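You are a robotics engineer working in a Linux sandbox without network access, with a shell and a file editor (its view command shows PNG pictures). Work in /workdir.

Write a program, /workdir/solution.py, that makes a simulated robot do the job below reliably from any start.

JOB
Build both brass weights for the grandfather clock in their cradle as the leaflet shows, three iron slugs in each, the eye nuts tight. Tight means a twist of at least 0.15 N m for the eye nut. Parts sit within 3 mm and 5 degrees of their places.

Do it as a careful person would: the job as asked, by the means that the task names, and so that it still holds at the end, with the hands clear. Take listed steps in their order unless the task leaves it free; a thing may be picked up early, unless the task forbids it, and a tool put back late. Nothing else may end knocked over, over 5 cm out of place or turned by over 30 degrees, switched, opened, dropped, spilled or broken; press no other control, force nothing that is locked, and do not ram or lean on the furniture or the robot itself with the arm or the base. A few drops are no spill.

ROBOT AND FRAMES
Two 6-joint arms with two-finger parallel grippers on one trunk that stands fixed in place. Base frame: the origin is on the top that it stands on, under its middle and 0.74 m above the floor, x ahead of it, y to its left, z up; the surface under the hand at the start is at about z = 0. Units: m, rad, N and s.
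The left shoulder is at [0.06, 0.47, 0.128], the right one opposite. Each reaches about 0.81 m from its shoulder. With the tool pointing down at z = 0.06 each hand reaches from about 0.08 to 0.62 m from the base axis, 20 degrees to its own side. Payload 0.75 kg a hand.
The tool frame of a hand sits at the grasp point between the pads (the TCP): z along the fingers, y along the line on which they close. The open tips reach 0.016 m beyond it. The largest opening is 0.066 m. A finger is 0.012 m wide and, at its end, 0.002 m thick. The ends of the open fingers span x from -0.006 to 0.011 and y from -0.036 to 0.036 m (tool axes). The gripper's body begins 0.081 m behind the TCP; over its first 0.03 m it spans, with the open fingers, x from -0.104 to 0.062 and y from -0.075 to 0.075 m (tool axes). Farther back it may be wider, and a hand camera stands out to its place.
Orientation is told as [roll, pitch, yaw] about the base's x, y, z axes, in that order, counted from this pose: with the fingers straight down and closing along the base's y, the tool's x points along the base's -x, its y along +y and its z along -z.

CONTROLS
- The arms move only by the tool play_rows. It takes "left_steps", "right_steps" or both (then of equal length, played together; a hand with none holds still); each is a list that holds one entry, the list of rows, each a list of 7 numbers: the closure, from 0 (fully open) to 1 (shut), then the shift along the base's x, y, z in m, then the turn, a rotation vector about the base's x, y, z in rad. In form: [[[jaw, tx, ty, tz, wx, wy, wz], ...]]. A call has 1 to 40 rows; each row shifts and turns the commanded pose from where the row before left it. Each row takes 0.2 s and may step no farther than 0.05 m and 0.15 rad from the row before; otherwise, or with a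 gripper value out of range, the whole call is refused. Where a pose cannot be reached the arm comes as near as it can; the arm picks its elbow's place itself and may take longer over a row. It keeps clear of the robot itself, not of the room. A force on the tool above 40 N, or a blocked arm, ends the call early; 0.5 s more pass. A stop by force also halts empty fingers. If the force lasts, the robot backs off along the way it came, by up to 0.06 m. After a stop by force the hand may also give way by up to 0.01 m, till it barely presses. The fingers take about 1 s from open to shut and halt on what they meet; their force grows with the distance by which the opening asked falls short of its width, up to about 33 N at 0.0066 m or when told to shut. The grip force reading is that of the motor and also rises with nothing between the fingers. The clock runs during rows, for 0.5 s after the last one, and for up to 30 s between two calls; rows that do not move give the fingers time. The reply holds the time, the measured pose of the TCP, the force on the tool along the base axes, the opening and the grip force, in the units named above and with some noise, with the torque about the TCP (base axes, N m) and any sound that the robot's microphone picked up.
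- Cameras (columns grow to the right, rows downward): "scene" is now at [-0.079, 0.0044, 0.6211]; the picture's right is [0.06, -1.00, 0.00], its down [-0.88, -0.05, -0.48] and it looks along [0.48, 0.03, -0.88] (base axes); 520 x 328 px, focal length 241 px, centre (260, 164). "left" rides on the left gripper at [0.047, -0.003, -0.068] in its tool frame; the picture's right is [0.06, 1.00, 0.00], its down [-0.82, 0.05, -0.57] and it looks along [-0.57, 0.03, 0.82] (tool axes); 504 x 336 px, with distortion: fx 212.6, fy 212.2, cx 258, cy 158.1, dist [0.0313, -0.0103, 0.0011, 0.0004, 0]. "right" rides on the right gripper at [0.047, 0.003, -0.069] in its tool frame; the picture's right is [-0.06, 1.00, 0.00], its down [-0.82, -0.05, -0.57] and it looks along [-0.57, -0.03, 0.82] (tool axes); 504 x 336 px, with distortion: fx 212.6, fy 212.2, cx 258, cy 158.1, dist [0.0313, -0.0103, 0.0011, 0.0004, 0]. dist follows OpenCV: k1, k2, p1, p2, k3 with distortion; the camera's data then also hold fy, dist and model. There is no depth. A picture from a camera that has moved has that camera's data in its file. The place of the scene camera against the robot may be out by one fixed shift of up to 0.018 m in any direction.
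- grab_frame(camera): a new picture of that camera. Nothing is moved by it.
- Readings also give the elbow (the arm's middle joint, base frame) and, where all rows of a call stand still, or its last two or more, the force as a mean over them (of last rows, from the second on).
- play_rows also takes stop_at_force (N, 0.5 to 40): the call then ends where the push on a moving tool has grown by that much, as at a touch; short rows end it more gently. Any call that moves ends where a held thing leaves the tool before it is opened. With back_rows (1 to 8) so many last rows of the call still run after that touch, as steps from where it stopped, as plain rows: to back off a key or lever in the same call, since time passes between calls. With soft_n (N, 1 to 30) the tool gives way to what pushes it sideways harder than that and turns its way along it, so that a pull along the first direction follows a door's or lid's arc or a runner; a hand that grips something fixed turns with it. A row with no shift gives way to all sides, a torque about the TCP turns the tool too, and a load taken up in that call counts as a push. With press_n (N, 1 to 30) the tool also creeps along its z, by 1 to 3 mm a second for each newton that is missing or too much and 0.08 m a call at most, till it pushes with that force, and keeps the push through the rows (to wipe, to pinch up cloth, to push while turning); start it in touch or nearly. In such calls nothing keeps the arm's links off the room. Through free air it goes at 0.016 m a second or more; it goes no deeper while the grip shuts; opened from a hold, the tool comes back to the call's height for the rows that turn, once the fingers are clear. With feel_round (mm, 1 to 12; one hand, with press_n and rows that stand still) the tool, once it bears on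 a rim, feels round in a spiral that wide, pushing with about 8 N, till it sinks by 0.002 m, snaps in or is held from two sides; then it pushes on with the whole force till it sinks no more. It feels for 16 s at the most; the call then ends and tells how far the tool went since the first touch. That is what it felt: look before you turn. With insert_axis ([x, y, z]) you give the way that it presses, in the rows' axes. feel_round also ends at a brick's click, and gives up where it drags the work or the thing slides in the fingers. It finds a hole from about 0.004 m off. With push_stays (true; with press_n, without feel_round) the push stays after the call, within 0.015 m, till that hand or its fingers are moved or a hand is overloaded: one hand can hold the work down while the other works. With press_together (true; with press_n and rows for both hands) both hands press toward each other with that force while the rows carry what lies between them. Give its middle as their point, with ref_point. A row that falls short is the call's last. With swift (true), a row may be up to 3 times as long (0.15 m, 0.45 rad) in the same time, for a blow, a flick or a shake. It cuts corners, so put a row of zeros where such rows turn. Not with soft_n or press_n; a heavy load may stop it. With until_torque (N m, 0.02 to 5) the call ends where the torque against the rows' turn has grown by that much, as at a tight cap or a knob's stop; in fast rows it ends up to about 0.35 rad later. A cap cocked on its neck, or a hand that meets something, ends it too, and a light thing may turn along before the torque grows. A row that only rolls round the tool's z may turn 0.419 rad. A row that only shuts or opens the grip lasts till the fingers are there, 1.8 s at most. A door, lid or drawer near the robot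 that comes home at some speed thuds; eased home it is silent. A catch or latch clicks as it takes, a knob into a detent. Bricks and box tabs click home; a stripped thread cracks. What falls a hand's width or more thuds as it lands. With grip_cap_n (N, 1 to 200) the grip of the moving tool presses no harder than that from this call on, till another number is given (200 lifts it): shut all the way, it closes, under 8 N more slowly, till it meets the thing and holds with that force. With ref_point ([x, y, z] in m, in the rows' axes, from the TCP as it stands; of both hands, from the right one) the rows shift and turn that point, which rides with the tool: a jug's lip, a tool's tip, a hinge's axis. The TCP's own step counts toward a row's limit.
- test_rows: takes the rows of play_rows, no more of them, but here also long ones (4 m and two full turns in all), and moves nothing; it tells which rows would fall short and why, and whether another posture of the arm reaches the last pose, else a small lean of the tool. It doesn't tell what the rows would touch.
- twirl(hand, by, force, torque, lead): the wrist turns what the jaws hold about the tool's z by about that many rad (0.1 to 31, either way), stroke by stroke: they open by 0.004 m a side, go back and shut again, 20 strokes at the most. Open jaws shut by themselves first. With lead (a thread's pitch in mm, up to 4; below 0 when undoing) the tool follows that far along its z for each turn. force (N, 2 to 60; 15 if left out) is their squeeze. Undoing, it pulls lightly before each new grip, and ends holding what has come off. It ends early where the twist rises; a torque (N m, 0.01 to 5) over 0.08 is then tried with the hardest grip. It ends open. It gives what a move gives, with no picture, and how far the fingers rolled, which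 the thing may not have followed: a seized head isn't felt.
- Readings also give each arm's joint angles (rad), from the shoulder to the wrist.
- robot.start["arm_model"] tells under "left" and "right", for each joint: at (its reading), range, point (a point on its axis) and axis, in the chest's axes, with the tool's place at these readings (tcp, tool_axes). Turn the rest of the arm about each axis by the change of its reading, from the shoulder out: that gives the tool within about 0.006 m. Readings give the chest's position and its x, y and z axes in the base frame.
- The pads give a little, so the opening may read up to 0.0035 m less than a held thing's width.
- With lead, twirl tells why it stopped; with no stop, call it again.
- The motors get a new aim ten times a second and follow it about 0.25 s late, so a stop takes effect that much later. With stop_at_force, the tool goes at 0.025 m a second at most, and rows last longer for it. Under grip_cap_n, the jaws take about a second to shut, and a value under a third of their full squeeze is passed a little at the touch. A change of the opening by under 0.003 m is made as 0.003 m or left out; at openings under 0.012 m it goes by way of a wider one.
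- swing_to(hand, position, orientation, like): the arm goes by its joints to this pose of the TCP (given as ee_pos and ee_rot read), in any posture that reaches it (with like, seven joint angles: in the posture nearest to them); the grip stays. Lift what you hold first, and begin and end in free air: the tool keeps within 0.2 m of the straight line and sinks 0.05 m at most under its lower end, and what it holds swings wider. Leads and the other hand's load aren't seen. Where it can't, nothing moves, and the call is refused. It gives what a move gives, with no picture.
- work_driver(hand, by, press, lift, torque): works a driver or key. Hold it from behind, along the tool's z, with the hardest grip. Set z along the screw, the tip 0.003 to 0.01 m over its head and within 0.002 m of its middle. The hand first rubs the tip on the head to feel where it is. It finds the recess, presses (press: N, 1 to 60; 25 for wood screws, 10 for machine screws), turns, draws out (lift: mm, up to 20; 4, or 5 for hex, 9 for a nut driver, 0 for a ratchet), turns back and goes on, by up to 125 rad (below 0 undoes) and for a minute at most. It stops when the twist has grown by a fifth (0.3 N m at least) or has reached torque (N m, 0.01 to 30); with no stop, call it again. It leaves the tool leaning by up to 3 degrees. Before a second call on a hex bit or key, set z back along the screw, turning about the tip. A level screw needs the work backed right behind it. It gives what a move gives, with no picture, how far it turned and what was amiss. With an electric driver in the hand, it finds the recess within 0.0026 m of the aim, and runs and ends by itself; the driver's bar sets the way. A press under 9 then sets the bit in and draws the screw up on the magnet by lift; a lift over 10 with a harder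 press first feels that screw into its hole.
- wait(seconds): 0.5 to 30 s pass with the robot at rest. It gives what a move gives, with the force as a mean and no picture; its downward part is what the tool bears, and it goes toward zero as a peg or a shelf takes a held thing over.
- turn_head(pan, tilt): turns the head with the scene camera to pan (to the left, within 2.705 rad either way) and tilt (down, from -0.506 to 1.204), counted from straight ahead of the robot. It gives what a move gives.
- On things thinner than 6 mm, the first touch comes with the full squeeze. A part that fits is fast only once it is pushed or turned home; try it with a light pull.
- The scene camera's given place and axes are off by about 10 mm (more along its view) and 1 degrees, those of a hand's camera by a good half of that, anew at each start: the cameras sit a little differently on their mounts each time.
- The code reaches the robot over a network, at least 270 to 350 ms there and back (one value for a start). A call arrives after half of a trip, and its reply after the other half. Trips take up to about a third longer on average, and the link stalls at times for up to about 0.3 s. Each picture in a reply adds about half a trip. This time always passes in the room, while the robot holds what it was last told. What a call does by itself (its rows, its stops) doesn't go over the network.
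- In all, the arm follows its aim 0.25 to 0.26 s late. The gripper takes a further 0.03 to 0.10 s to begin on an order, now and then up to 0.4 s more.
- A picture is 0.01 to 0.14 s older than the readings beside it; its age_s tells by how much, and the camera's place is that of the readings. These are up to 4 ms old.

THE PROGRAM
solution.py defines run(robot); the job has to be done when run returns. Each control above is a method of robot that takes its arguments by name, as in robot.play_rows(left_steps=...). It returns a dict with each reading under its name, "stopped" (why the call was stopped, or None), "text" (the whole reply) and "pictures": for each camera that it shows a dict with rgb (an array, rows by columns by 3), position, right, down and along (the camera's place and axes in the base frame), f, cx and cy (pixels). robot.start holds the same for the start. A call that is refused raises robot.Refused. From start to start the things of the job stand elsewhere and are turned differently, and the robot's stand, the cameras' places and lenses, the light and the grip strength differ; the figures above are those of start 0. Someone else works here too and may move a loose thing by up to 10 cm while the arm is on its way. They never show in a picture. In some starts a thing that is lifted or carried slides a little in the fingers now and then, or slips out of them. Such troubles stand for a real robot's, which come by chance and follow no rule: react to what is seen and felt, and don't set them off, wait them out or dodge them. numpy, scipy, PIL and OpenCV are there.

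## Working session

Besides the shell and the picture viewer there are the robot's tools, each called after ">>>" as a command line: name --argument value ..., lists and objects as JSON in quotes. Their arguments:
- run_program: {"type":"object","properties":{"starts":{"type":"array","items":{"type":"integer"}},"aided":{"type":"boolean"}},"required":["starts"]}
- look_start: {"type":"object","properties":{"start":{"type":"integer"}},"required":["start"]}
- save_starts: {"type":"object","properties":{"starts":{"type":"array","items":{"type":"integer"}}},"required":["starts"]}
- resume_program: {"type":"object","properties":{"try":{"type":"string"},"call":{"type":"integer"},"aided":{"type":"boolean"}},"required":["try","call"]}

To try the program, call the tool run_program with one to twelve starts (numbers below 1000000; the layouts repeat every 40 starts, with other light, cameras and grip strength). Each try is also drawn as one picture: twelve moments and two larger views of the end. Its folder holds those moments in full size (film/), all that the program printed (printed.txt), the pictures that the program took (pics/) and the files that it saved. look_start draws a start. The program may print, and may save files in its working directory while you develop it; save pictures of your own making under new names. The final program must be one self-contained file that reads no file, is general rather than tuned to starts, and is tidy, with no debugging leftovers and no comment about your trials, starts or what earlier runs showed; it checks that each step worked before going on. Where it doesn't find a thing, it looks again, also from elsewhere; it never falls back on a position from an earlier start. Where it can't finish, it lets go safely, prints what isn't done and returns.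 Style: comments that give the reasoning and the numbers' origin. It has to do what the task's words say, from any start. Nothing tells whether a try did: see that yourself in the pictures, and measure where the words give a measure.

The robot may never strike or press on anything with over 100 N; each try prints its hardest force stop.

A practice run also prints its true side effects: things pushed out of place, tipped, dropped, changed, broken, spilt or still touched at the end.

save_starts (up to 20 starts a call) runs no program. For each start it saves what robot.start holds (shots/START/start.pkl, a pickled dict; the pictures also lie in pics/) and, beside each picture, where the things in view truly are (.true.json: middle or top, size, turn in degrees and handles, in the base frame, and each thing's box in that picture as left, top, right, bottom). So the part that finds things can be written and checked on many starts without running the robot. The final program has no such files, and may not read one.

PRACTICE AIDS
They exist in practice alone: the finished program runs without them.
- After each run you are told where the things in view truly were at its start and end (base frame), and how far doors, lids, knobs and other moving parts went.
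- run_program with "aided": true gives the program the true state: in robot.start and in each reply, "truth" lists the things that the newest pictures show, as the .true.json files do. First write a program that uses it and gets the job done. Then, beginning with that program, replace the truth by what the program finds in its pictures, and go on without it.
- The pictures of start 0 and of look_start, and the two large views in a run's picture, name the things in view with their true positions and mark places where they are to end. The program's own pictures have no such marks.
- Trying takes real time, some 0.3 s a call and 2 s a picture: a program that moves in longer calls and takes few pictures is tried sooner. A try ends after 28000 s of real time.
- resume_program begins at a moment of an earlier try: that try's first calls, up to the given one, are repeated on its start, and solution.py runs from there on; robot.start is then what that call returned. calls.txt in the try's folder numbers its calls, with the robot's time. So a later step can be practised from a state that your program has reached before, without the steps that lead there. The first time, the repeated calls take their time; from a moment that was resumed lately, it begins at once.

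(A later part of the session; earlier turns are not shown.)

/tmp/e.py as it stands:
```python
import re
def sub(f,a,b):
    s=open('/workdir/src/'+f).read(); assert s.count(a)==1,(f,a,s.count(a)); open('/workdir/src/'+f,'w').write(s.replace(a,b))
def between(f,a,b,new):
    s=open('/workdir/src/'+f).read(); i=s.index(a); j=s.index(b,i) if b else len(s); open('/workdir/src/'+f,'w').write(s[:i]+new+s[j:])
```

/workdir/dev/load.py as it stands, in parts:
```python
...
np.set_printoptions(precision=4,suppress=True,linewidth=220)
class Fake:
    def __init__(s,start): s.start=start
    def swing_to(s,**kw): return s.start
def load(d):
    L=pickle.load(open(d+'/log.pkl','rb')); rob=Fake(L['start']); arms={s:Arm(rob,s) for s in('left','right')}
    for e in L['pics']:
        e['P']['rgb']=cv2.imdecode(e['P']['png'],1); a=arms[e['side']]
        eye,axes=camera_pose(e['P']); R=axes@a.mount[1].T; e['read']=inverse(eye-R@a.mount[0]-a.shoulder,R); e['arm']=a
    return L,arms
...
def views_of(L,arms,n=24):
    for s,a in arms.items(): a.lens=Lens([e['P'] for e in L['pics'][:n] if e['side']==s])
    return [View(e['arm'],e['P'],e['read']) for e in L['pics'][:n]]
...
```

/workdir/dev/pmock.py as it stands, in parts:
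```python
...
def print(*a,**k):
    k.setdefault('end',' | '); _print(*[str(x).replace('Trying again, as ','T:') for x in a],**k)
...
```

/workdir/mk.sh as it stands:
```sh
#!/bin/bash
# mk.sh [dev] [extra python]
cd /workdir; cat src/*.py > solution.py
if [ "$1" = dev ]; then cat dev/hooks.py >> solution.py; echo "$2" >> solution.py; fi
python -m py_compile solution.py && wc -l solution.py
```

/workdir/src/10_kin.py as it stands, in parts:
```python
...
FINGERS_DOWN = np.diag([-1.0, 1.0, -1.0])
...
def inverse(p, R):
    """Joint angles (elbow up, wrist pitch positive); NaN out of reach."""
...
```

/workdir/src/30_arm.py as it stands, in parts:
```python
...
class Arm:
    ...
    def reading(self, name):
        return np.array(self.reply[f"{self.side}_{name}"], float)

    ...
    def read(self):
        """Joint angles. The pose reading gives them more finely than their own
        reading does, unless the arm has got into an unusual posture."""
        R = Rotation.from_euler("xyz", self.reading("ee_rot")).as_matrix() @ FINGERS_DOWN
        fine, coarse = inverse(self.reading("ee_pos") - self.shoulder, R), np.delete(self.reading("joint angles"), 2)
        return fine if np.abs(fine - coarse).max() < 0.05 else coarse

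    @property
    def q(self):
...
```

```bash
cd /workdir; sed -i 's/^class Fake:/class Fake:\n    Refused=KeyError/' dev/load.py; OMP_NUM_THREADS=1 timeout 500 python dev/ev_survey.py runs/036_start44 runs/036_start65 runs/036_start66 runs/036_start56 runs/035_start60 2>&1 | cut -c1-200; cat /tmp/seat.txt
```

```text
numpy/linalg/_linalg.py:2431: RuntimeWarning: invalid value encountered in det
  r = _umath_linalg.det(a, signature=signature)
Traceback (most recent call last):
  File "/workdir/dev/ev_survey.py", line 18, in <module>
    sc=align_landmarks(V,list(arms.values())); F=find_fixtures(V); t1=time.process_time(); TB=find_table(V); P=find_parts(V,TB,F); t2=time.process_time(); n0=len(P)
  File "/workdir/src/50_find.py", line 95, in align_landmarks
    sensitivities = [view.sensitivity() * ERROR_SPREAD for view in views]
                     ~~~~~~~~~~~~~~~~^^
  File "/workdir/src/40_view.py", line 106, in sensitivity
    return np.array([np.r_[e - eye, to_rotvec(R @ axes.T)] for e, R in poses]).T / 1e-5
                                    ~~~~~~~~~^^^^^^^^^^^^
  File "/workdir/src/10_kin.py", line 52, in to_rotvec
    return Rotation.from_matrix(R).as_rotvec()
           ~~~~~~~~~~~~~~~~~~~~^^^
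  File "scipy/spatial/transform/_rotation.pyx", line 1159, in scipy.spatial.transform._rotation.Rotation.from_matrix
numpy.linalg.LinAlgError: SVD did not converge
```

```bash
cd /workdir; cat > /tmp/t.py <<'EOF'
exec(open('dev/load.py').read())
for d in ('036_start44','036_start65','036_start66'):
    L,arms=load('runs/'+d); print(d,len(L['pics']),[i for i,e in enumerate(L['pics']) if not np.isfinite(e['read']).all()],arms['left'].mount[0],arms['left'].errors[:3])
    V=views_of(L,arms,24); print([v.eye[2].round(2) for v in V])
EOF
OMP_NUM_THREADS=1 python /tmp/t.py; sed -n 75,125p src/50_find.py; cat /tmp/seat.txt; sed -n 55,122p src/10_kin.py
```

```text
036_start44 90 [0, 1, 2, 3, 4, 5, 6, 32, 38, 39, 44, 47, 48, 50, 61, 69, 72, 73, 76, 79, 80, 81, 82, 83, 84, 85, 86, 87, 88, 89] [ 0.0497 -0.4857 -0.0623] [0. 0. 0.]
[np.float64(nan), np.float64(nan), np.float64(nan), np.float64(nan), np.float64(nan), np.float64(nan), np.float64(nan), np.float64(0.32), np.float64(0.4), np.float64(0.41), np.float64(0.41), np.float64(0.38), np.float64(0.27), np.float64(0.41), np.float64(0.41), np.float64(0.36), np.float64(0.41), np.float64(0.36), np.float64(0.36), np.float64(0.32), np.float64(0.4), np.float64(0.41), np.float64(0.41), np.float64(0.38)]
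036_start65 65 [0, 1, 2, 3, 4, 5, 6, 42, 44, 45, 49, 53, 59, 61, 62, 63] [ 0.049  -0.4302 -0.0641] [0. 0. 0.]
[np.float64(nan), np.float64(nan), np.float64(nan), np.float64(nan), np.float64(nan), np.float64(nan), np.float64(nan), np.float64(0.32), np.float64(0.4), np.float64(0.41), np.float64(0.41), np.float64(0.38), np.float64(0.27), np.float64(0.41), np.float64(0.41), np.float64(0.36), np.float64(0.41), np.float64(0.36), np.float64(0.36), np.float64(0.32), np.float64(0.4), np.float64(0.41), np.float64(0.41), np.float64(0.38)]
036_start66 152 [0, 1, 2, 3, 4, 5, 6, 24, 25, 30, 33, 38, 41, 42, 44, 50, 58, 61, 66, 69, 70, 85, 87, 88, 96, 97, 99, 100, 104, 106, 109, 111, 112, 116, 118, 123, 125, 127, 128, 131, 132, 136, 137, 139, 142, 145, 146, 148] [ 0.0478 -0.5122 -0.0602] [0. 0. 0.]
[np.float64(nan), np.float64(nan), np.float64(nan), np.float64(nan), np.float64(nan), np.float64(nan), np.float64(nan), np.float64(0.32), np.float64(0.4), np.float64(0.41), np.float64(0.41), np.float64(0.38), np.float64(0.27), np.float64(0.4), np.float64(0.41), np.float64(0.36), np.float64(0.41), np.float64(0.36), np.float64(0.36), np.float64(0.32), np.float64(0.4), np.float64(0.41), np.float64(0.41), np.float64(0.38)]
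            ray = view.rays(middle)[0]
            down = -(view.axes @ ray)[2]
            if down < 0.45 or view.looks("free", around).mean() < 0.95 or view.looks("table", around).mean() < 0.5:
                continue
            area = moments["m00"] * ray[2]**3 * ((view.eye[2] - 0.015) / down / view.focal[0])**2
            if material == "iron" and 0.0012 < area < 0.004:
                found.append((0, 0.021, *ray))
            elif material == "brass" and 0.0012 < area < 0.0036:
                found.append((1, 0.014, *ray))
            elif material == "brass" and 0.0003 < area < 0.0012:
                found.append((2, 0.007, *ray))
    return np.array(found).reshape(-1, 5)


def align_landmarks(views, arms):
    """Rough calibration: change the arms' errors until each landmark falls on
    one spot of the table from all views. Marks of one class attract each other
    within a width that shrinks from the errors' size to a few millimetres.
    Gives the share of the marks that have found a partner."""
    marks = [landmarks(view) for view in views]
    sensitivities = [view.sensitivity() * ERROR_SPREAD for view in views]
    source = np.repeat(np.arange(len(views)), [len(m) for m in marks])
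    kind = np.concatenate(marks)[:, 0]
    related = (kind[:, None] == kind) & (source[:, None] != source)
    for width in np.geomspace(0.035, 0.004, 24):
        spots, rates = [], []
        for view, mark, sensitivity in zip(views, marks, sensitivities):
            rays = mark[:, 2:] @ view.axes.T
            reach = rays * ((mark[:, 1] - view.eye[2]) / rays[:, 2])[:, None]
            moved = sensitivity[:3].T + np.cross(sensitivity[3:].T, reach[:, None])
            rate = np.zeros((len(mark), len(arms), 17, 2))
            rate[:, arms.index(view.arm)] = moved[..., :2] - moved[..., 2:] * (rays[:, :2] / rays[:, 2:])[:, None]
            spots.append((view.eye + reach)[:, :2])
            rates.append(rate.reshape(len(mark), 17 * len(arms), 2))
        spots, rates = np.concatenate(spots), np.concatenate(rates)
        pull = related * np.exp(-((spots[:, None] - spots)**2).sum(-1) / (2 * width**2))
        weight = pull / (pull.sum(1, keepdims=True) + 0.1)
        laplacian = (np.diag((weight + weight.T).sum(1)) - weight - weight.T) / width**2
        state = np.concatenate([arm.errors / ERROR_SPREAD for arm in arms])
        matrix = np.eye(len(state)) + sum(rates[..., i].T @ laplacian @ rates[..., i] for i in (0, 1))
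        vector = state + sum(rates[..., i].T @ laplacian @ spots[:, i] for i in (0, 1))
        for arm, errors in zip(arms, (state - np.linalg.solve(matrix, vector)).reshape(-1, 17)):
            arm.errors = errors * ERROR_SPREAD
        for view in views:
            view.eye, view.axes = view.arm.camera(view.read)
    return (pull.max(1) > 0.5).mean()


def support(views, thing):
    """How well the pictures bear a thing out: a count of the outline points
    that lie on an edge less those that speak against it, and the same as a
pos spindle [np.float64(0.47), np.float64(0.72), np.float64(0.78), np.float64(0.81)] 18 share pct [0.47 0.68 0.85] fail []
pos slug [np.float64(0.51), np.float64(0.6), np.float64(0.64), np.float64(0.66)] 52 share pct [-0.42  0.56  0.79] fail [('036_start44', [75, 76], -62, np.float64(-0.42)), ('036_start44', [77, 78], -28, np.float64(-0.2))]
pos shell [np.float64(0.7), np.float64(0.74), np.float64(0.83), np.float64(0.84)] 16 share pct [0.7  0.73 0.91] fail []
pos top [np.float64(0.52), np.float64(0.53), np.float64(0.56), np.float64(0.57)] 18 share pct [-0.14 -0.02  0.71] fail [('036_start54', [134, 135], 0, np.float64(0.01)), ('036_start54', [136, 137], -11, np.float64(-0.14))]
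pos nut [np.float64(0.51), np.float64(0.6), np.float64(0.61), np.float64(0.66)] 39 share pct [0.51 0.61 0.8 ] fail []
neg slug 54 share pct [-0.47  0.14  0.17] false []
neg shell 16 share pct [-0.3   0.11  0.29] false []
neg top 16 share pct [-0.2   0.17  0.17] false []
neg nut 18 share pct [-0.38  0.08  0.29] false []
def heading(azimuth):
    azimuth = np.asarray(azimuth, float)
    return np.stack([np.cos(azimuth), np.sin(azimuth), 0 * azimuth], -1)


def bearing(v):
    return np.arctan2(v[..., 1], v[..., 0])


def wrap(angle, period=2 * np.pi):
    return (angle + period / 2) % period - period / 2


def unit(v):
    return v / np.maximum(norm(v, axis=-1, keepdims=True), 1e-12)


def attitude(azimuth, tilt):
    """Tool axes with the fingers tilted from straight down toward an azimuth.
    They close level; with a positive tilt the camera is on the under side."""
    return turn(2, azimuth) @ turn(1, -np.asarray(tilt, float)) @ FINGERS_DOWN


def links(q):
    """Elbow, wrist, TCP and tool axes, seen from the shoulder, for joint angles
    of shape (..., 6)."""
    R = turn(2, q[..., 0]) @ turn(1, q[..., 1])
    elbow = R @ UPPER_ARM
    R = R @ turn(1, q[..., 2])
    wrist = elbow + FOREARM * R[..., 2]
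    R = R @ turn(2, q[..., 3]) @ turn(1, q[..., 4]) @ turn(2, q[..., 5])
    return elbow, wrist, wrist + HAND * R[..., 2], R


def inverse(p, R):
    """Joint angles (elbow up, wrist pitch positive); NaN out of reach."""
    w = p - HAND * R[..., 2]
    d, upper = norm(w, axis=-1), norm(UPPER_ARM)
    lean = np.arctan2(norm(w[..., :2], axis=-1), w[..., 2])
    with np.errstate(invalid="ignore"):
        first = lean - np.arccos((upper**2 + d**2 - FOREARM**2) / (2 * upper * d))
        second = lean + np.arccos((FOREARM**2 + d**2 - upper**2) / (2 * FOREARM * d))
    lift = first - np.arctan2(UPPER_ARM[0], UPPER_ARM[2])
    M = np.swapaxes(turn(2, bearing(w)) @ turn(1, second), -1, -2) @ R
    return np.stack([bearing(w), lift, second - lift,
                     np.arctan2(M[..., 1, 2], M[..., 0, 2]),
                     np.arccos(np.clip(M[..., 2, 2], -1, 1)),
                     np.arctan2(M[..., 2, 1], -M[..., 2, 0])], -1)


def range_left(q):
    """How far the joints stay inside their ranges; negative if they do not."""
    return np.nan_to_num(np.minimum(q - Q_LOW, Q_HIGH - q).min(-1), nan=-1)


def strength_left(q):
    """The shoulder bears about equal weights at the elbow, the wrist and the TCP
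    when a slug is held. Its motor gives out where their levers add up to 1.47 m.
    Gives how far they stay under 1.42 m."""
    return np.nan_to_num(1.42 - sum(norm(point[..., :2], axis=-1) for point in links(q)[:3]), nan=-1)


def joint_distance(a, b):
    return norm((a - b) * [1, 1, 1, 0.5, 0.5, 0.3], axis=-1)


def rotation_angle(Ra, Rb):
    return np.arccos(np.clip(((Ra * Rb).sum((-1, -2)) - 1) / 2, -1, 1))
```

```bash
cd /workdir; cat > /tmp/t.py <<'EOF'
exec(open('dev/load.py').read())
L=pickle.load(open('runs/036_start66/log.pkl','rb'))
for C in list(L['checks'].values())[1:12:2]:
  for side,c in zip(('left','right'),C['arms']):
    r=c['reply']; R=Rotation.from_euler("xyz", r[side+"_ee_rot"]).as_matrix() @ FINGERS_DOWN
    print(side,inverse(np.array(r[side+'_ee_pos'])-[.06,.47 if side=='left' else -.47,.128],R),np.array(r[side+'_joint angles']))
EOF
OMP_NUM_THREADS=1 python /tmp/t.py
```

```text
left [-0.6247 -0.0317  1.8104 -0.6329  1.0565  1.117 ] [ 0.625 -0.031  0.     1.81   0.63   1.056 -1.115]
right [ 0.7795  0.8443  0.6003  0.8465  1.4452 -1.2946] [ 0.78   0.843  0.     0.604  0.846  1.443 -1.297]
left [-1.0125  0.144   1.5818  0.0315  0.7697 -0.094 ] [ 1.012  0.145  0.     1.581 -0.031  0.771  0.093]
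right [ 1.6745  0.0661  1.7144 -0.8339  1.2089  1.5717] [ 1.674  0.066  0.     1.714 -0.833  1.208  1.571]
left [-1.0476  0.39    1.1203  0.0748  1.3454 -0.3086] [ 1.047  0.391  0.     1.119 -0.073  1.347  0.305]
right [ 0.5309  0.2524  1.3019  0.6857  1.4486 -1.4109] [ 0.531  0.251  0.     1.304  0.684  1.447 -1.41 ]
left [-1.245   0.2132  1.495   0.8097  1.0172 -1.2445] [ 1.244  0.213  0.     1.492 -0.806  1.019  1.241]
right [ 0.7243  0.0185  1.6526  0.5941  1.0357 -1.0209] [ 0.726  0.019  0.     1.653  0.592  1.035 -1.019]
left [-0.9766 -0.0762  1.7363  0.2798  1.0579 -0.5733] [ 0.977 -0.077  0.     1.737 -0.279  1.058  0.572]
right [ 0.9779  0.1611  1.5629  0.5416  0.6561 -0.6936] [ 0.977  0.162  0.     1.562  0.541  0.658 -0.695]
left [-0.976  -0.2872  2.0406 -0.0946  0.6043  0.0786] [ 0.976 -0.286  0.     2.04   0.093  0.606 -0.079]
right [1.0663 0.3139 1.212  0.0166 1.0292 0.0408] [1.066 0.314 0.    1.213 0.017 1.03  0.04 ]
```

```bash
cd /workdir; cat > /tmp/p.py <<'EOF'
exec(open('/tmp/e.py').read())
sub('30_arm.py','''        fine, coarse = inverse(self.reading("ee_pos") - self.shoulder, R), np.delete(self.reading("joint angles"), 2)
''','''        fine, coarse = inverse(self.reading("ee_pos") - self.shoulder, R), np.delete(self.reading("joint angles"), 2)
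        if self.side == "left":  # it is the mirror image of the right arm
            coarse = coarse * [-1, 1, 1, -1, 1, -1]
''')
EOF
python /tmp/p.py; ./mk.sh dev; grep -n "134, 135\|136, 137" -B6 -A4 runs/036_start54/diag.txt | cut -c1-200 | head -40;  grep -n "75, 76\|77, 78" -B3 -A2 runs/036_start44/diag.txt | cut -c1-200 | head -20; sed -n 123,150p src/50_find.py; OMP_NUM_THREADS=1 timeout 500 python dev/ev_survey.py runs/036_start44 runs/036_start65 runs/036_start66 runs/036_start56 runs/035_start60 2>&1 | cut -c1-200
```

```text
2232 solution.py
137-491 996 RECOVER
138-492 997 SEARCH
139-567 1285 TROUBLE nowhere to be seen: top
140-567 1285 RECOVER
141-567 1285 SEARCH
142-567 1285 EXAMINE 0
143:572 1302    find_seated top [325.3, -127.4, 162.5] sup 2 0.03 pics [134, 135] err [31.3, 98.7, 162.3] tilt 0.6/0 yaw 0.0/92.0
144-572 1302 EXAMINE 1
145:576 1312    find_seated top [325.3, -8.7, 163.1] sup -11 -0.13 pics [136, 137] err [31.3, 217.3, 162.8] tilt 0.3/0 yaw -0.0/92.0
146-626 1500 CHECKPOINT [5, 5]
147-626 1500 RELAY slug[730.0, 435.6, 13.5] 
148-626 1500 PICK right top[72.6, -312.4, 0.0] 
149-628 1507    locate top [71.7, -312.8, -0.2] sup 45 0.86 pics [162] err [-3.3, 0.2, -0.4] tilt 0.0/0 yaw 3.8/-151.0
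106-348 732 RECOVER
107-348 732 SEARCH
108-348 732 EXAMINE 0
109:352 743    find_seated slug [382.9, -25.9, 73.7] sup -78 -0.52 pics [75, 76] err [3.0, 4.0, 40.7] tilt 0.4/0 yaw -0.0/-10.0
110-352 743 EXAMINE 1
111-353 745 TEXT left hand out of reach, approached as far as the arm can: row 1 (row 1: the arm is stretched; short by 0.01 m and 0.0 rad)
112:357 759    find_seated slug [383.9, 93.1, 73.3] sup -33 -0.25 pics [77, 78] err [4.0, 2.1, 40.3] tilt 0.4/0 yaw -0.0/-12.0
113-359 766 TEXT left hand out of reach, approached as far as the arm can: row 1 (row 1: the arm is stretched; short by 0.036 m and 0.14 rad)
114-362 769 TEXT left hand out of reach, approached as far as the arm can: row 1 (row 1: the arm is stretched; short by 0.013 m and 0.105 rad)
def support(views, thing):
    """How well the pictures bear a thing out: a count of the outline points
    that lie on an edge less those that speak against it, and the same as a
    share. Points that something else hides count for nothing on the table, and
    a little against a thing that is higher up, where no table can show instead.
    Any long line may pass for a rod, so a rod cannot raise the share."""
    tally = np.zeros((2, 2))  # for and against, of the body and of a rod
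    for view in views:
        if norm(thing.middle - view.eye) < 0.6:
            for material, points, normals in view.outline(thing):
                miss, strength = view.edges(material, points, normals, 2)
                hit = strength * np.exp(-(miss / 1.6)**4)
                uv, high = view.project(points), np.maximum(aloft(points), thing.lowest > 0.012)
                # The outer 0.006 m of a slug's flank mirror the table.
                depth = np.maximum(view.pixels(0.006 * (material == "iron"), points), 2.5)
                wrong = view.looks("table", uv - depth[:, None] * normals)
                if material != "steel":
                    wrong = wrong + 0.5 * (1 - high) * view.looks(material, uv + 2.5 * normals)
                wrong = np.maximum(wrong, 0.3 * high * (hit < 0.1))
                tally[int(material == "steel")] += hit.sum(), (wrong * (1 - hit)).sum()
    good, bad = np.cumsum(tally, 0).T
    return good[1] - bad[1], ((good - bad) / (good + bad + 5)).min()


CELL = 0.004
GRID = np.dstack([*np.meshgrid(np.arange(-0.3, 0.9, CELL), np.arange(-0.75, 0.75, CELL), indexing="ij"),
                  np.zeros((300, 375))])

runs/036_start44 lm 0.95 t 2.4 40.3 1.1 n 14 14 of 14 minsup 0.78 gauge [-0.003  -0.0029  0.    ] {'l': ([-0.0, -0.2, -0.4], [0.2, 0.1, 0.3]), 'r': ([-0.1, 0.3, 0.1], [0.1, 0.1, 0.2])}
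      leaflet leaflet [0.68  0.034 0.   ] [-2.  -0.1  0. ] 0.0 0
runs/036_start65 lm 1.00 t 2.2 47.2 1.1 n 14 14 of 14 minsup 0.56 gauge [ 0.0049 -0.0002  0.    ] {'l': ([0.1, -0.0, -0.3], [0.2, 0.1, 0.4]), 'r': ([-0.1, 0.2, -0.0], [0.3, 0.1, 0.3])}
      spindle top [ 0.636 -0.301 -0.   ] [ -5.8 -12.4  77.9] 11.8 0.56
      nut nut [ 0.254 -0.189  0.011] [-1.7  0.8  0.3] 1.0 0.96
      nut nut [ 0.097 -0.34   0.011] [-1.   1.3  0.3] 3.2 0.96
runs/036_start66 lm 0.97 t 2.2 48.9 1.0 n 14 14 of 14 minsup 0.71 gauge [-0.0031  0.0049  0.    ] {'l': ([-0.0, -0.2, 0.7], [0.3, 0.2, 0.3]), 'r': ([-0.1, -0.3, 0.2], [0.2, 0.2, 0.1])}
      leaflet leaflet [0.632 0.07  0.   ] [-5. -1.  0.] 1.0 0
runs/036_start56 lm 0.93 t 2.3 39.7 1.1 n 14 14 of 14 minsup 0.72 gauge [-0.0001 -0.0033  0.    ] {'l': ([-0.2, 0.0, 0.5], [0.1, 0.1, 0.2]), 'r': ([0.1, -0.1, 0.4], [0.2, 0.1, 0.3])}
      leaflet leaflet [0.608 0.046 0.   ] [ 3.5 -0.5  0. ] 0.0 0
runs/035_start60 lm 1.00 t 2.4 55.6 1.1 n 14 14 of 14 minsup 0.76 gauge [ 0.0013 -0.0014  0.    ] {'l': ([0.1, 0.0, -0.1], [0.2, 0.2, 0.4]), 'r': ([-0.0, 0.7, -0.4], [0.2, 0.2, 0.2])}
      nut nut [ 0.281 -0.037  0.011] [3.9 1.8 0.3] 2.9 0.76
      nut nut [0.164 0.126 0.011] [ 3.1 -1.2  0.3] 0.6 0.85
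```

>>> run_program --starts '[44,65,66,70,71,75,78]' --aided true

```text
start 44: the program ran to its end; ended at 1902 s after 975 calls; force stops 0; side effects: none; picture: runs/039_start44/film.png
truly, at the start (base frame, m): weight spindle middle [0.343, 0.406, 0.087], turned 36.0 degrees; iron slug middle [0.227, 0.016, 0.021], turned 16.0 degrees; iron slug middle [0.408, 0.281, 0.021], turned -173.0 degrees; iron slug middle [0.217, 0.405, 0.021], turned -172.0 degrees; brass shell middle [0.498, -0.136, 0.069], turned 142.0 degrees; brass top middle [0.412, -0.241, 0.008], turned -83.0 degrees; weight spindle middle [0.526, 0.065, 0.087], turned -161.0 degrees; iron slug middle [0.332, 0.319, 0.021], turned -70.0 degrees; iron slug middle [0.453, -0.021, 0.021], turned -58.0 degrees; iron slug middle [0.273, 0.175, 0.021], turned 141.0 degrees; brass shell middle [0.29, -0.117, 0.069], turned 53.0 degrees; brass top middle [0.446, -0.442, 0.008], turned 40.0 degrees; eye nut middle [0.261, -0.298, 0.006], turned 56.0 degrees; eye nut middle [0.291, -0.394, 0.006], turned -1.0 degrees; parts board middle [0.49, 0.31, 0.009], turned -90.0 degrees
truly, at the end (base frame, m): weight spindle middle [0.38, 0.09, 0.097], turned -93.0 degrees; brass shell middle [0.38, -0.03, 0.098], turned 131.0 degrees; brass top middle [0.38, 0.09, 0.168], turned 68.0 degrees; weight spindle middle [0.38, -0.03, 0.097], turned 177.0 degrees; brass shell middle [0.381, 0.09, 0.098], turned 86.0 degrees; brass top middle [0.38, -0.03, 0.168], turned -43.0 degrees; eye nut middle [0.38, -0.03, 0.197], turned 36.0 degrees; eye nut middle [0.38, 0.09, 0.197], turned 80.0 degrees; parts board middle [0.49, 0.31, 0.009], turned -90.0 degrees
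Trying again, as the left arm was stopped: stopped in row 4 (left hand): the held thing left the tool; the commanded pose is now the measured one.
Trying again, as the left arm was stopped: stopped in row 4 (left hand): the held thing left the tool; the commanded pose is now the measured one.
Trying again, as the right arm was stopped: stopped in row 3 (right hand): the held thing left the tool; the commanded pose is now the measured one.
Trying again, as the nut's eye is not between the fingers.
Nut 1 took 0.61 N m.
Nut 2 took 0.40 N m.
Weight 1: done.
Weight 2: done.
clock 1902.1 calls 975 cpu 98

start 65: the program ran to its end; ended at 1958 s after 1007 calls; force stops 0; side effects: cw board was pushed out of place; picture: runs/039_start65/film.png
truly, at the start (base frame, m): weight spindle middle [0.21, 0.293, 0.087], turned 169.0 degrees; iron slug middle [0.382, 0.257, 0.021], turned -131.0 degrees; iron slug middle [0.134, 0.21, 0.021], turned 0.0 degrees; iron slug middle [0.291, -0.065, 0.021], turned -150.0 degrees; brass shell middle [0.456, -0.095, 0.069], turned -154.0 degrees; brass top middle [0.639, -0.305, 0.008], turned -49.0 degrees; weight spindle middle [0.629, 0.259, 0.087], turned -105.0 degrees; iron slug middle [0.405, 0.473, 0.021], turned 179.0 degrees; iron slug middle [0.201, 0.132, 0.021], turned 33.0 degrees; iron slug middle [0.411, 0.369, 0.021], turned -83.0 degrees; brass shell middle [0.398, -0.393, 0.069], turned -132.0 degrees; brass top middle [0.461, -0.239, 0.008], turned 58.0 degrees; eye nut middle [0.122, -0.349, 0.006], turned 72.0 degrees; eye nut middle [0.277, -0.179, 0.006], turned 122.0 degrees; parts board middle [0.49, 0.26, 0.009], turned -90.0 degrees; leaflet middle [0.67, -0.023, 0.133], turned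 -92.0 degrees
truly, at the end (base frame, m): brass shell middle [0.38, 0.04, 0.098], turned 125.0 degrees; brass top middle [0.38, 0.04, 0.168], turned -52.0 degrees; weight spindle middle [0.38, -0.08, 0.097], turned 87.0 degrees; brass shell middle [0.381, -0.08, 0.098], turned 121.0 degrees; brass top middle [0.38, -0.08, 0.168], turned 73.0 degrees; eye nut middle [0.38, -0.08, 0.197], turned -50.0 degrees; eye nut middle [0.38, 0.04, 0.197], turned 42.0 degrees
Trying again, as the spindle needs another grip.
Trying again, as the left arm was stopped: stopped in row 10 (left hand): the held thing left the tool; the commanded pose is now the measured one.
Nut 2 took 0.53 N m.
Trying again, as the right arm was stopped: stopped in row 8 (right hand): the held thing left the tool; the commanded pose is now the measured one.
Nut 1 took 0.46 N m.
Weight 1: done.
Weight 2: done.
clock 1957.9 calls 1007 cpu 112

start 66: the program ran to its end; ended at 2132 s after 1035 calls; force stops 0; side effects: none; picture: runs/039_start66/film.png
truly, at the start (base frame, m): weight spindle middle [0.616, 0.367, 0.087], turned 53.0 degrees; iron slug middle [0.241, 0.408, 0.021], turned -22.0 degrees; iron slug middle [0.126, 0.128, 0.021], turned 49.0 degrees; iron slug middle [0.232, 0.107, 0.021], turned 137.0 degrees; brass shell middle [0.298, -0.077, 0.069], turned -36.0 degrees; brass top middle [0.137, -0.106, 0.008], turned -35.0 degrees; weight spindle middle [0.471, 0.101, 0.087], turned 42.0 degrees; iron slug middle [0.34, 0.413, 0.021], turned 28.0 degrees; iron slug middle [0.327, 0.32, 0.021], turned 119.0 degrees; iron slug middle [0.195, 0.013, 0.021], turned -30.0 degrees; brass shell middle [0.596, -0.287, 0.069], turned -154.0 degrees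; brass top middle [0.386, -0.269, 0.008], turned -143.0 degrees; eye nut middle [0.115, -0.187, 0.006], turned -171.0 degrees; eye nut middle [0.45, -0.108, 0.006], turned -154.0 degrees; leaflet middle [0.634, 0.08, 0.133], turned -91.0 degrees; parts board middle [0.44, 0.36, 0.009], turned -90.0 degrees
truly, at the end (base frame, m): weight spindle middle [0.33, 0.14, 0.097], turned -4.0 degrees; brass shell middle [0.329, 0.14, 0.098], turned 6.0 degrees; brass top middle [0.33, 0.14, 0.168], turned -5.0 degrees; weight spindle middle [0.33, 0.02, 0.097], turned -4.0 degrees; brass shell middle [0.33, 0.021, 0.098], turned 168.0 degrees; brass top middle [0.33, 0.02, 0.168], turned 105.0 degrees; eye nut middle [0.33, 0.02, 0.197], turned -41.0 degrees; eye nut middle [0.33, 0.14, 0.197], turned 69.0 degrees; parts board middle [0.44, 0.36, 0.009], turned -90.0 degrees
Trying again, as a slug is not where it was.
Trying again, as the left arm was stopped: stopped in row 3 (left hand): the held thing left the tool; the commanded pose is now the measured one.
Trying again, as the left arm was stopped: stopped in row 5 (left hand): the held thing left the tool; the commanded pose is now the measured one.
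Trying again, as the nut's eye is not between the fingers.
Trying again, as a nut is no longer on its rod.
Nut 1 took 0.48 N m.
Trying again, as a nut cannot be reached after all.
Nut 2 took 0.48 N m.
Weight 1: done.
Weight 2: done.
clock 2131.8 calls 1035 cpu 214

start 70: the program ran to its end; ended at 1773 s after 944 calls; force stops 0; side effects: none; picture: runs/039_start70/film.png
truly, at the start (base frame, m): weight spindle middle [0.545, 0.275, 0.087], turned 141.0 degrees; iron slug middle [0.189, 0.177, 0.021], turned -40.0 degrees; iron slug middle [0.194, 0.329, 0.021], turned 162.0 degrees; iron slug middle [0.118, -0.019, 0.021], turned -104.0 degrees; brass shell middle [0.386, 0.061, 0.069], turned 139.0 degrees; weight spindle middle [0.281, 0.427, 0.087], turned 86.0 degrees; iron slug middle [0.279, 0.321, 0.021], turned 159.0 degrees; iron slug middle [0.177, 0.087, 0.021], turned 127.0 degrees; iron slug middle [0.302, 0.177, 0.021], turned -47.0 degrees; brass shell middle [0.388, -0.252, 0.069], turned 120.0 degrees; brass top middle [0.403, -0.11, 0.008], turned -93.0 degrees; eye nut middle [0.187, -0.089, 0.006], turned 72.0 degrees; eye nut middle [0.2, -0.332, 0.006], turned -84.0 degrees; parts board middle [0.39, 0.26, 0.009], turned -90.0 degrees; leaflet middle [0.583, -0.012, 0.133], turned -90.0 degrees
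truly, at the end (base frame, m): weight spindle middle [0.28, 0.04, 0.097], turned 177.0 degrees; brass shell middle [0.28, 0.04, 0.098], turned 145.0 degrees; brass top middle [0.28, -0.08, 0.168], turned 45.0 degrees; weight spindle middle [0.28, -0.08, 0.097], turned 176.0 degrees; brass shell middle [0.28, -0.08, 0.098], turned 129.0 degrees; brass top middle [0.28, 0.04, 0.168], turned -76.0 degrees; eye nut middle [0.28, -0.08, 0.197], turned 30.0 degrees; eye nut middle [0.28, 0.04, 0.197], turned 60.0 degrees; parts board middle [0.39, 0.26, 0.009], turned -90.0 degrees
Nut 1 took 0.41 N m.
Nut 2 took 0.46 N m.
Weight 1: done.
Weight 2: done.
clock 1772.6 calls 944 cpu 87

start 71: the program ran to its end; ended at 1818 s after 917 calls; force stops 0; side effects: none; picture: runs/039_start71/film.png
truly, at the start (base frame, m): weight spindle middle [0.477, 0.409, 0.087], turned -70.0 degrees; iron slug middle [0.284, 0.46, 0.021], turned 94.0 degrees; iron slug middle [0.085, 0.161, 0.021], turned -54.0 degrees; iron slug middle [0.272, 0.327, 0.021], turned 143.0 degrees; brass shell middle [0.117, -0.188, 0.069], turned -167.0 degrees; brass top middle [0.357, -0.095, 0.008], turned -17.0 degrees; weight spindle middle [0.144, 0.032, 0.087], turned -147.0 degrees; iron slug middle [0.298, 0.555, 0.021], turned -120.0 degrees; iron slug middle [0.176, 0.286, 0.021], turned -155.0 degrees; iron slug middle [0.375, 0.119, 0.021], turned -140.0 degrees; brass shell middle [0.443, -0.222, 0.069], turned -47.0 degrees; brass top middle [0.235, -0.071, 0.008], turned 179.0 degrees; eye nut middle [0.164, -0.05, 0.006], turned 33.0 degrees; eye nut middle [0.212, -0.273, 0.006], turned -106.0 degrees; parts board middle [0.39, 0.36, 0.009], turned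 -90.0 degrees; leaflet middle [0.563, 0.072, 0.133], turned -91.0 degrees
truly, at the end (base frame, m): weight spindle middle [0.28, 0.14, 0.097], turned -93.0 degrees; brass shell middle [0.281, 0.02, 0.098], turned -85.0 degrees; brass top middle [0.28, 0.02, 0.168], turned -26.0 degrees; weight spindle middle [0.28, 0.02, 0.097], turned -3.0 degrees; brass shell middle [0.28, 0.14, 0.098], turned 13.0 degrees; brass top middle [0.28, 0.14, 0.168], turned -142.0 degrees; eye nut middle [0.28, 0.14, 0.197], turned 69.0 degrees; eye nut middle [0.28, 0.02, 0.197], turned 48.0 degrees; parts board middle [0.39, 0.36, 0.009], turned -90.0 degrees
Trying again, as the right arm was stopped: stopped in row 4 (right hand): the held thing left the tool; the commanded pose is now the measured one.
Nut 1 took 0.56 N m.
Nut 2 took 0.48 N m.
Weight 1: done.
Weight 2: done.
clock 1817.9 calls 917 cpu 103

start 75: the program ran to its end; ended at 1961 s after 965 calls; force stops 0; side effects: none; picture: runs/039_start75/film.png
truly, at the start (base frame, m): weight spindle middle [0.295, 0.3, 0.087], turned 13.0 degrees; iron slug middle [0.324, 0.546, 0.021], turned -174.0 degrees; iron slug middle [0.15, 0.298, 0.021], turned 68.0 degrees; iron slug middle [0.183, 0.386, 0.021], turned 74.0 degrees; brass shell middle [0.249, -0.217, 0.069], turned 172.0 degrees; brass top middle [0.379, -0.136, 0.008], turned -146.0 degrees; weight spindle middle [0.445, 0.166, 0.087], turned -126.0 degrees; iron slug middle [0.245, 0.212, 0.021], turned -104.0 degrees; iron slug middle [0.185, 0.087, 0.021], turned 40.0 degrees; iron slug middle [0.252, -0.025, 0.021], turned -6.0 degrees; brass shell middle [0.407, -0.265, 0.069], turned -51.0 degrees; brass top middle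 [0.434, -0.037, 0.008], turned -71.0 degrees; eye nut middle [0.12, -0.353, 0.006], turned -177.0 degrees; eye nut middle [0.122, -0.011, 0.006], turned -70.0 degrees; parts board middle [0.44, 0.36, 0.009], turned -90.0 degrees; leaflet middle [0.631, 0.06, 0.133], turned -90.0 degrees
truly, at the end (base frame, m): weight spindle middle [0.33, 0.14, 0.097], turned -93.0 degrees; brass shell middle [0.331, 0.02, 0.098], turned -89.0 degrees; brass top middle [0.33, 0.02, 0.168], turned -46.0 degrees; weight spindle middle [0.33, 0.02, 0.097], turned -94.0 degrees; brass shell middle [0.33, 0.141, 0.098], turned 34.0 degrees; brass top middle [0.33, 0.14, 0.168], turned -82.0 degrees; eye nut middle [0.33, 0.02, 0.197], turned 34.0 degrees; eye nut middle [0.33, 0.14, 0.197], turned 90.0 degrees; parts board middle [0.44, 0.36, 0.009], turned -90.0 degrees
Trying again, as the right arm was stopped: a pose was out of reach.
Trying again, as the right arm was stopped: a pose was out of reach.
Trying again, as the right arm was stopped: a pose was out of reach.
Nut 1 took 0.52 N m.
Trying again, as the right arm was stopped: stopped in row 9 (right hand): the held thing left the tool; the commanded pose is now the measured one.
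Nut 2 took 0.43 N m.
Weight 1: done.
Weight 2: done.
clock 1961.0 calls 965 cpu 160

start 78: the program ran to its end; ended at 1916 s after 1022 calls; force stops 0; side effects: none; picture: runs/039_start78/film.png
truly, at the start (base frame, m): weight spindle middle [0.544, 0.273, 0.087], turned 132.0 degrees; iron slug middle [0.274, 0.279, 0.021], turned 72.0 degrees; iron slug middle [0.347, 0.189, 0.021], turned 54.0 degrees; iron slug middle [0.258, 0.049, 0.021], turned 54.0 degrees; brass shell middle [0.417, 0.029, 0.069], turned -73.0 degrees; brass top middle [0.187, -0.21, 0.008], turned 42.0 degrees; weight spindle middle [0.413, 0.382, 0.087], turned 153.0 degrees; iron slug middle [0.052, 0.214, 0.021], turned -144.0 degrees; iron slug middle [0.202, 0.144, 0.021], turned 173.0 degrees; iron slug middle [0.262, 0.385, 0.021], turned -40.0 degrees; brass shell middle [0.43, -0.209, 0.069], turned 87.0 degrees; brass top middle [0.219, -0.468, 0.008], turned 97.0 degrees; eye nut middle [0.508, -0.354, 0.006], turned -179.0 degrees; eye nut middle [0.406, -0.528, 0.006], turned 85.0 degrees; parts board middle [0.44, 0.21, 0.009], turned -90.0 degrees
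truly, at the end (base frame, m): weight spindle middle [0.33, -0.13, 0.097], turned 87.0 degrees; brass shell middle [0.33, -0.01, 0.098], turned -90.0 degrees; brass top middle [0.33, -0.13, 0.168], turned 41.0 degrees; weight spindle middle [0.33, -0.01, 0.097], turned -94.0 degrees; brass shell middle [0.33, -0.13, 0.098], turned 100.0 degrees; brass top middle [0.33, -0.01, 0.168], turned 36.0 degrees; eye nut middle [0.33, -0.01, 0.197], turned 47.0 degrees; eye nut middle [0.33, -0.13, 0.197], turned -176.0 degrees; parts board middle [0.44, 0.21, 0.009], turned -90.0 degrees
Trying again, as the spindle needs another grip.
Trying again, as a slug is not where it was.
Trying again, as the right arm was stopped: stopped in row 6 (right hand): the held thing left the tool; the commanded pose is now the measured one.
Nut 1 took 0.40 N m.
Nut 2 took 0.33 N m.
Weight 1: done.
Weight 2: done.
clock 1915.3 calls 1022 cpu 102
```

```bash
cd /workdir; grep -v "^ *$" runs/039_start65/diag.txt | grep -v "   lower\|roll\|in hand\|find_seated\|CHECKP\|measure\|locate" | cut -c1-200 | head -90
```

```text
54 119 SURVEY 14 missing [] cradle [375.3, -19.9, 0.0] cpu 52
54 119    errs [('shell', [-5.6, -0.2, -0.0]), ('shell', [-5.0, -0.0, -0.0]), ('top', [-4.6, -0.4, -0.3]), ('top', [-4.9, 0.2, -0.3]), ('spindle', [-5.4, 0.1, 0.5]), ('spindle', [-4.6, 0.0, 0.5]), ('n
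54 119 RELAY nut[96.8, -341.5, 10.9] 
54 119 DRAG nut[96.8, -341.5, 10.9] 
78 192 SEARCH
84 208 RELAY nut[252.7, -188.1, 10.9] 
84 208 PICK right nut[252.7, -188.1, 10.9] 
96 233 SET_ASIDE right
102 249    release nut finger tilt 86 open 0.0198 q [ 1.36  0.6   1.45 -0.31  0.97 -1.96]
105 253 PICK left spindle[205.4, 293.0, -0.0] 
124 296 PUT_ON left 1
124 296 FIND_BOSS left 1
135 323    boss err [-4.7, 1.1, 26.9] tilt 0.4/1 yaw -48.9/103.0
154 367    release spindle finger tilt 63 open 0.005 q [-1.28  0.7   1.27  1.11  1.44 -1.93]
155 369 TEXT left hand out of reach, approached as far as the arm can: row 1 (row 1: the arm can't take that pose from this posture; short by 0.0 m and 0.07 rad)
162 376 PICK left spindle[623.6, 259.1, 0.0] 
178 413 PUT_ON left 0
178 413 FIND_BOSS left 0
188 441    boss err [-4.7, 1.0, -0.2] tilt 1.6/2 yaw 69.1/-110.0
189 450 SET_ASIDE left
200 468    release spindle finger tilt 63 open 0.003 q [-1.09  0.69  1.37 -1.29  1.02  1.88]
203 474 TROUBLE the spindle needs another grip
203 474 RECOVER
203 474 PICK right spindle[180.0, -110.0, 0.0] 
219 507 PUT_ON right 0
238 548    release spindle finger tilt 41 open 0.005 q [ 1.13  0.37  1.67 -0.82  0.92  1.58]
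243 553 PICK left slug[377.0, 256.3, 0.0] 
255 578 PUT_ON left 1
283 624    release slug finger tilt 52 open 0.0485 q [-1.22  0.57  1.58  1.09  0.98 -1.87]
288 629 PICK right slug[285.9, -65.0, 0.0] 
300 657 PUT_ON right 0
327 700    release slug finger tilt 51 open 0.0479 q [ 1.21  0.61  1.5  -0.96  1.24  2.  ]
331 704 PICK left slug[196.1, 132.3, 0.0] 
344 735 PUT_ON left 1
370 780    release slug finger tilt 32 open 0.0479 q [-0.95  0.34  1.64  0.06  0.62 -0.12]
375 785 PICK left slug[400.1, 472.7, 0.0] 
388 819 PUT_ON left 0
418 870    release slug finger tilt 55 open 0.0479 q [-1.21  0.62  1.34  1.06  0.64 -1.4 ]
423 875 PICK left slug[405.8, 368.8, 0.0] 
435 900 PUT_ON left 1
437 904 RECOVER
438 906 SEARCH
444 920 PICK left slug[129.4, 209.8, 0.0] 
456 941 PUT_ON left 0
477 981    release slug finger tilt 59 open 0.0482 q [-1.22  0.56  1.33  1.08  0.67 -1.39]
482 985 PICK left slug[419.7, 289.1, 0.0] 
494 1011 PUT_ON left 1
510 1039    release slug finger tilt 59 open 0.0475 q [-1.22  0.36  1.68  1.21  0.91 -1.76]
515 1044 PICK right shell[392.4, -393.2, 0.0] 
528 1071 PUT_ON right 0
552 1115    release shell finger tilt 45 open 0.0554 q [ 1.03  0.16  1.85 -0.74  0.54  1.04]
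556 1119 PICK right shell[451.0, -95.0, 0.0] 
574 1158 PUT_ON right 1
603 1216    release shell finger tilt 42 open 0.0554 q [ 1.16  0.51  1.31 -0.6   0.8  -2.2 ]
607 1220 PICK right top[456.4, -239.4, 0.0] 
619 1247 PUT_ON right 0
645 1292    release top finger tilt 18 open 0.0558 q [ 0.89  0.29  1.36 -0.    1.18  0.01]
649 1295 PICK right top[633.9, -304.9, 0.0] 
662 1322 PUT_ON right 1
682 1359    release top finger tilt 41 open 0.0558 q [ 1.    0.39  1.37  0.08  0.66 -0.08]
687 1364 PICK left nut[228.5, 24.0, 10.9] 
700 1387 PUT_ON left 1
718 1427    release nut finger tilt 57 open 0.0198 q [-1.24  0.31  1.59  1.09  1.02  1.52]
724 1433 TIGHTEN 1
835 1640 PICK right nut[153.2, -293.1, 10.9] 
851 1669 PUT_ON right 0
853 1673 RECOVER
855 1676 SEARCH
861 1690 PICK right nut[180.6, -277.5, 10.9] 
875 1712 PUT_ON right 0
888 1743    release nut finger tilt 60 open 0.0198 q [0.56 0.22 1.75 1.18 1.   1.37]
893 1748 TIGHTEN 0
1006 1953 RECOVER
1006 1953 RECOVER
```

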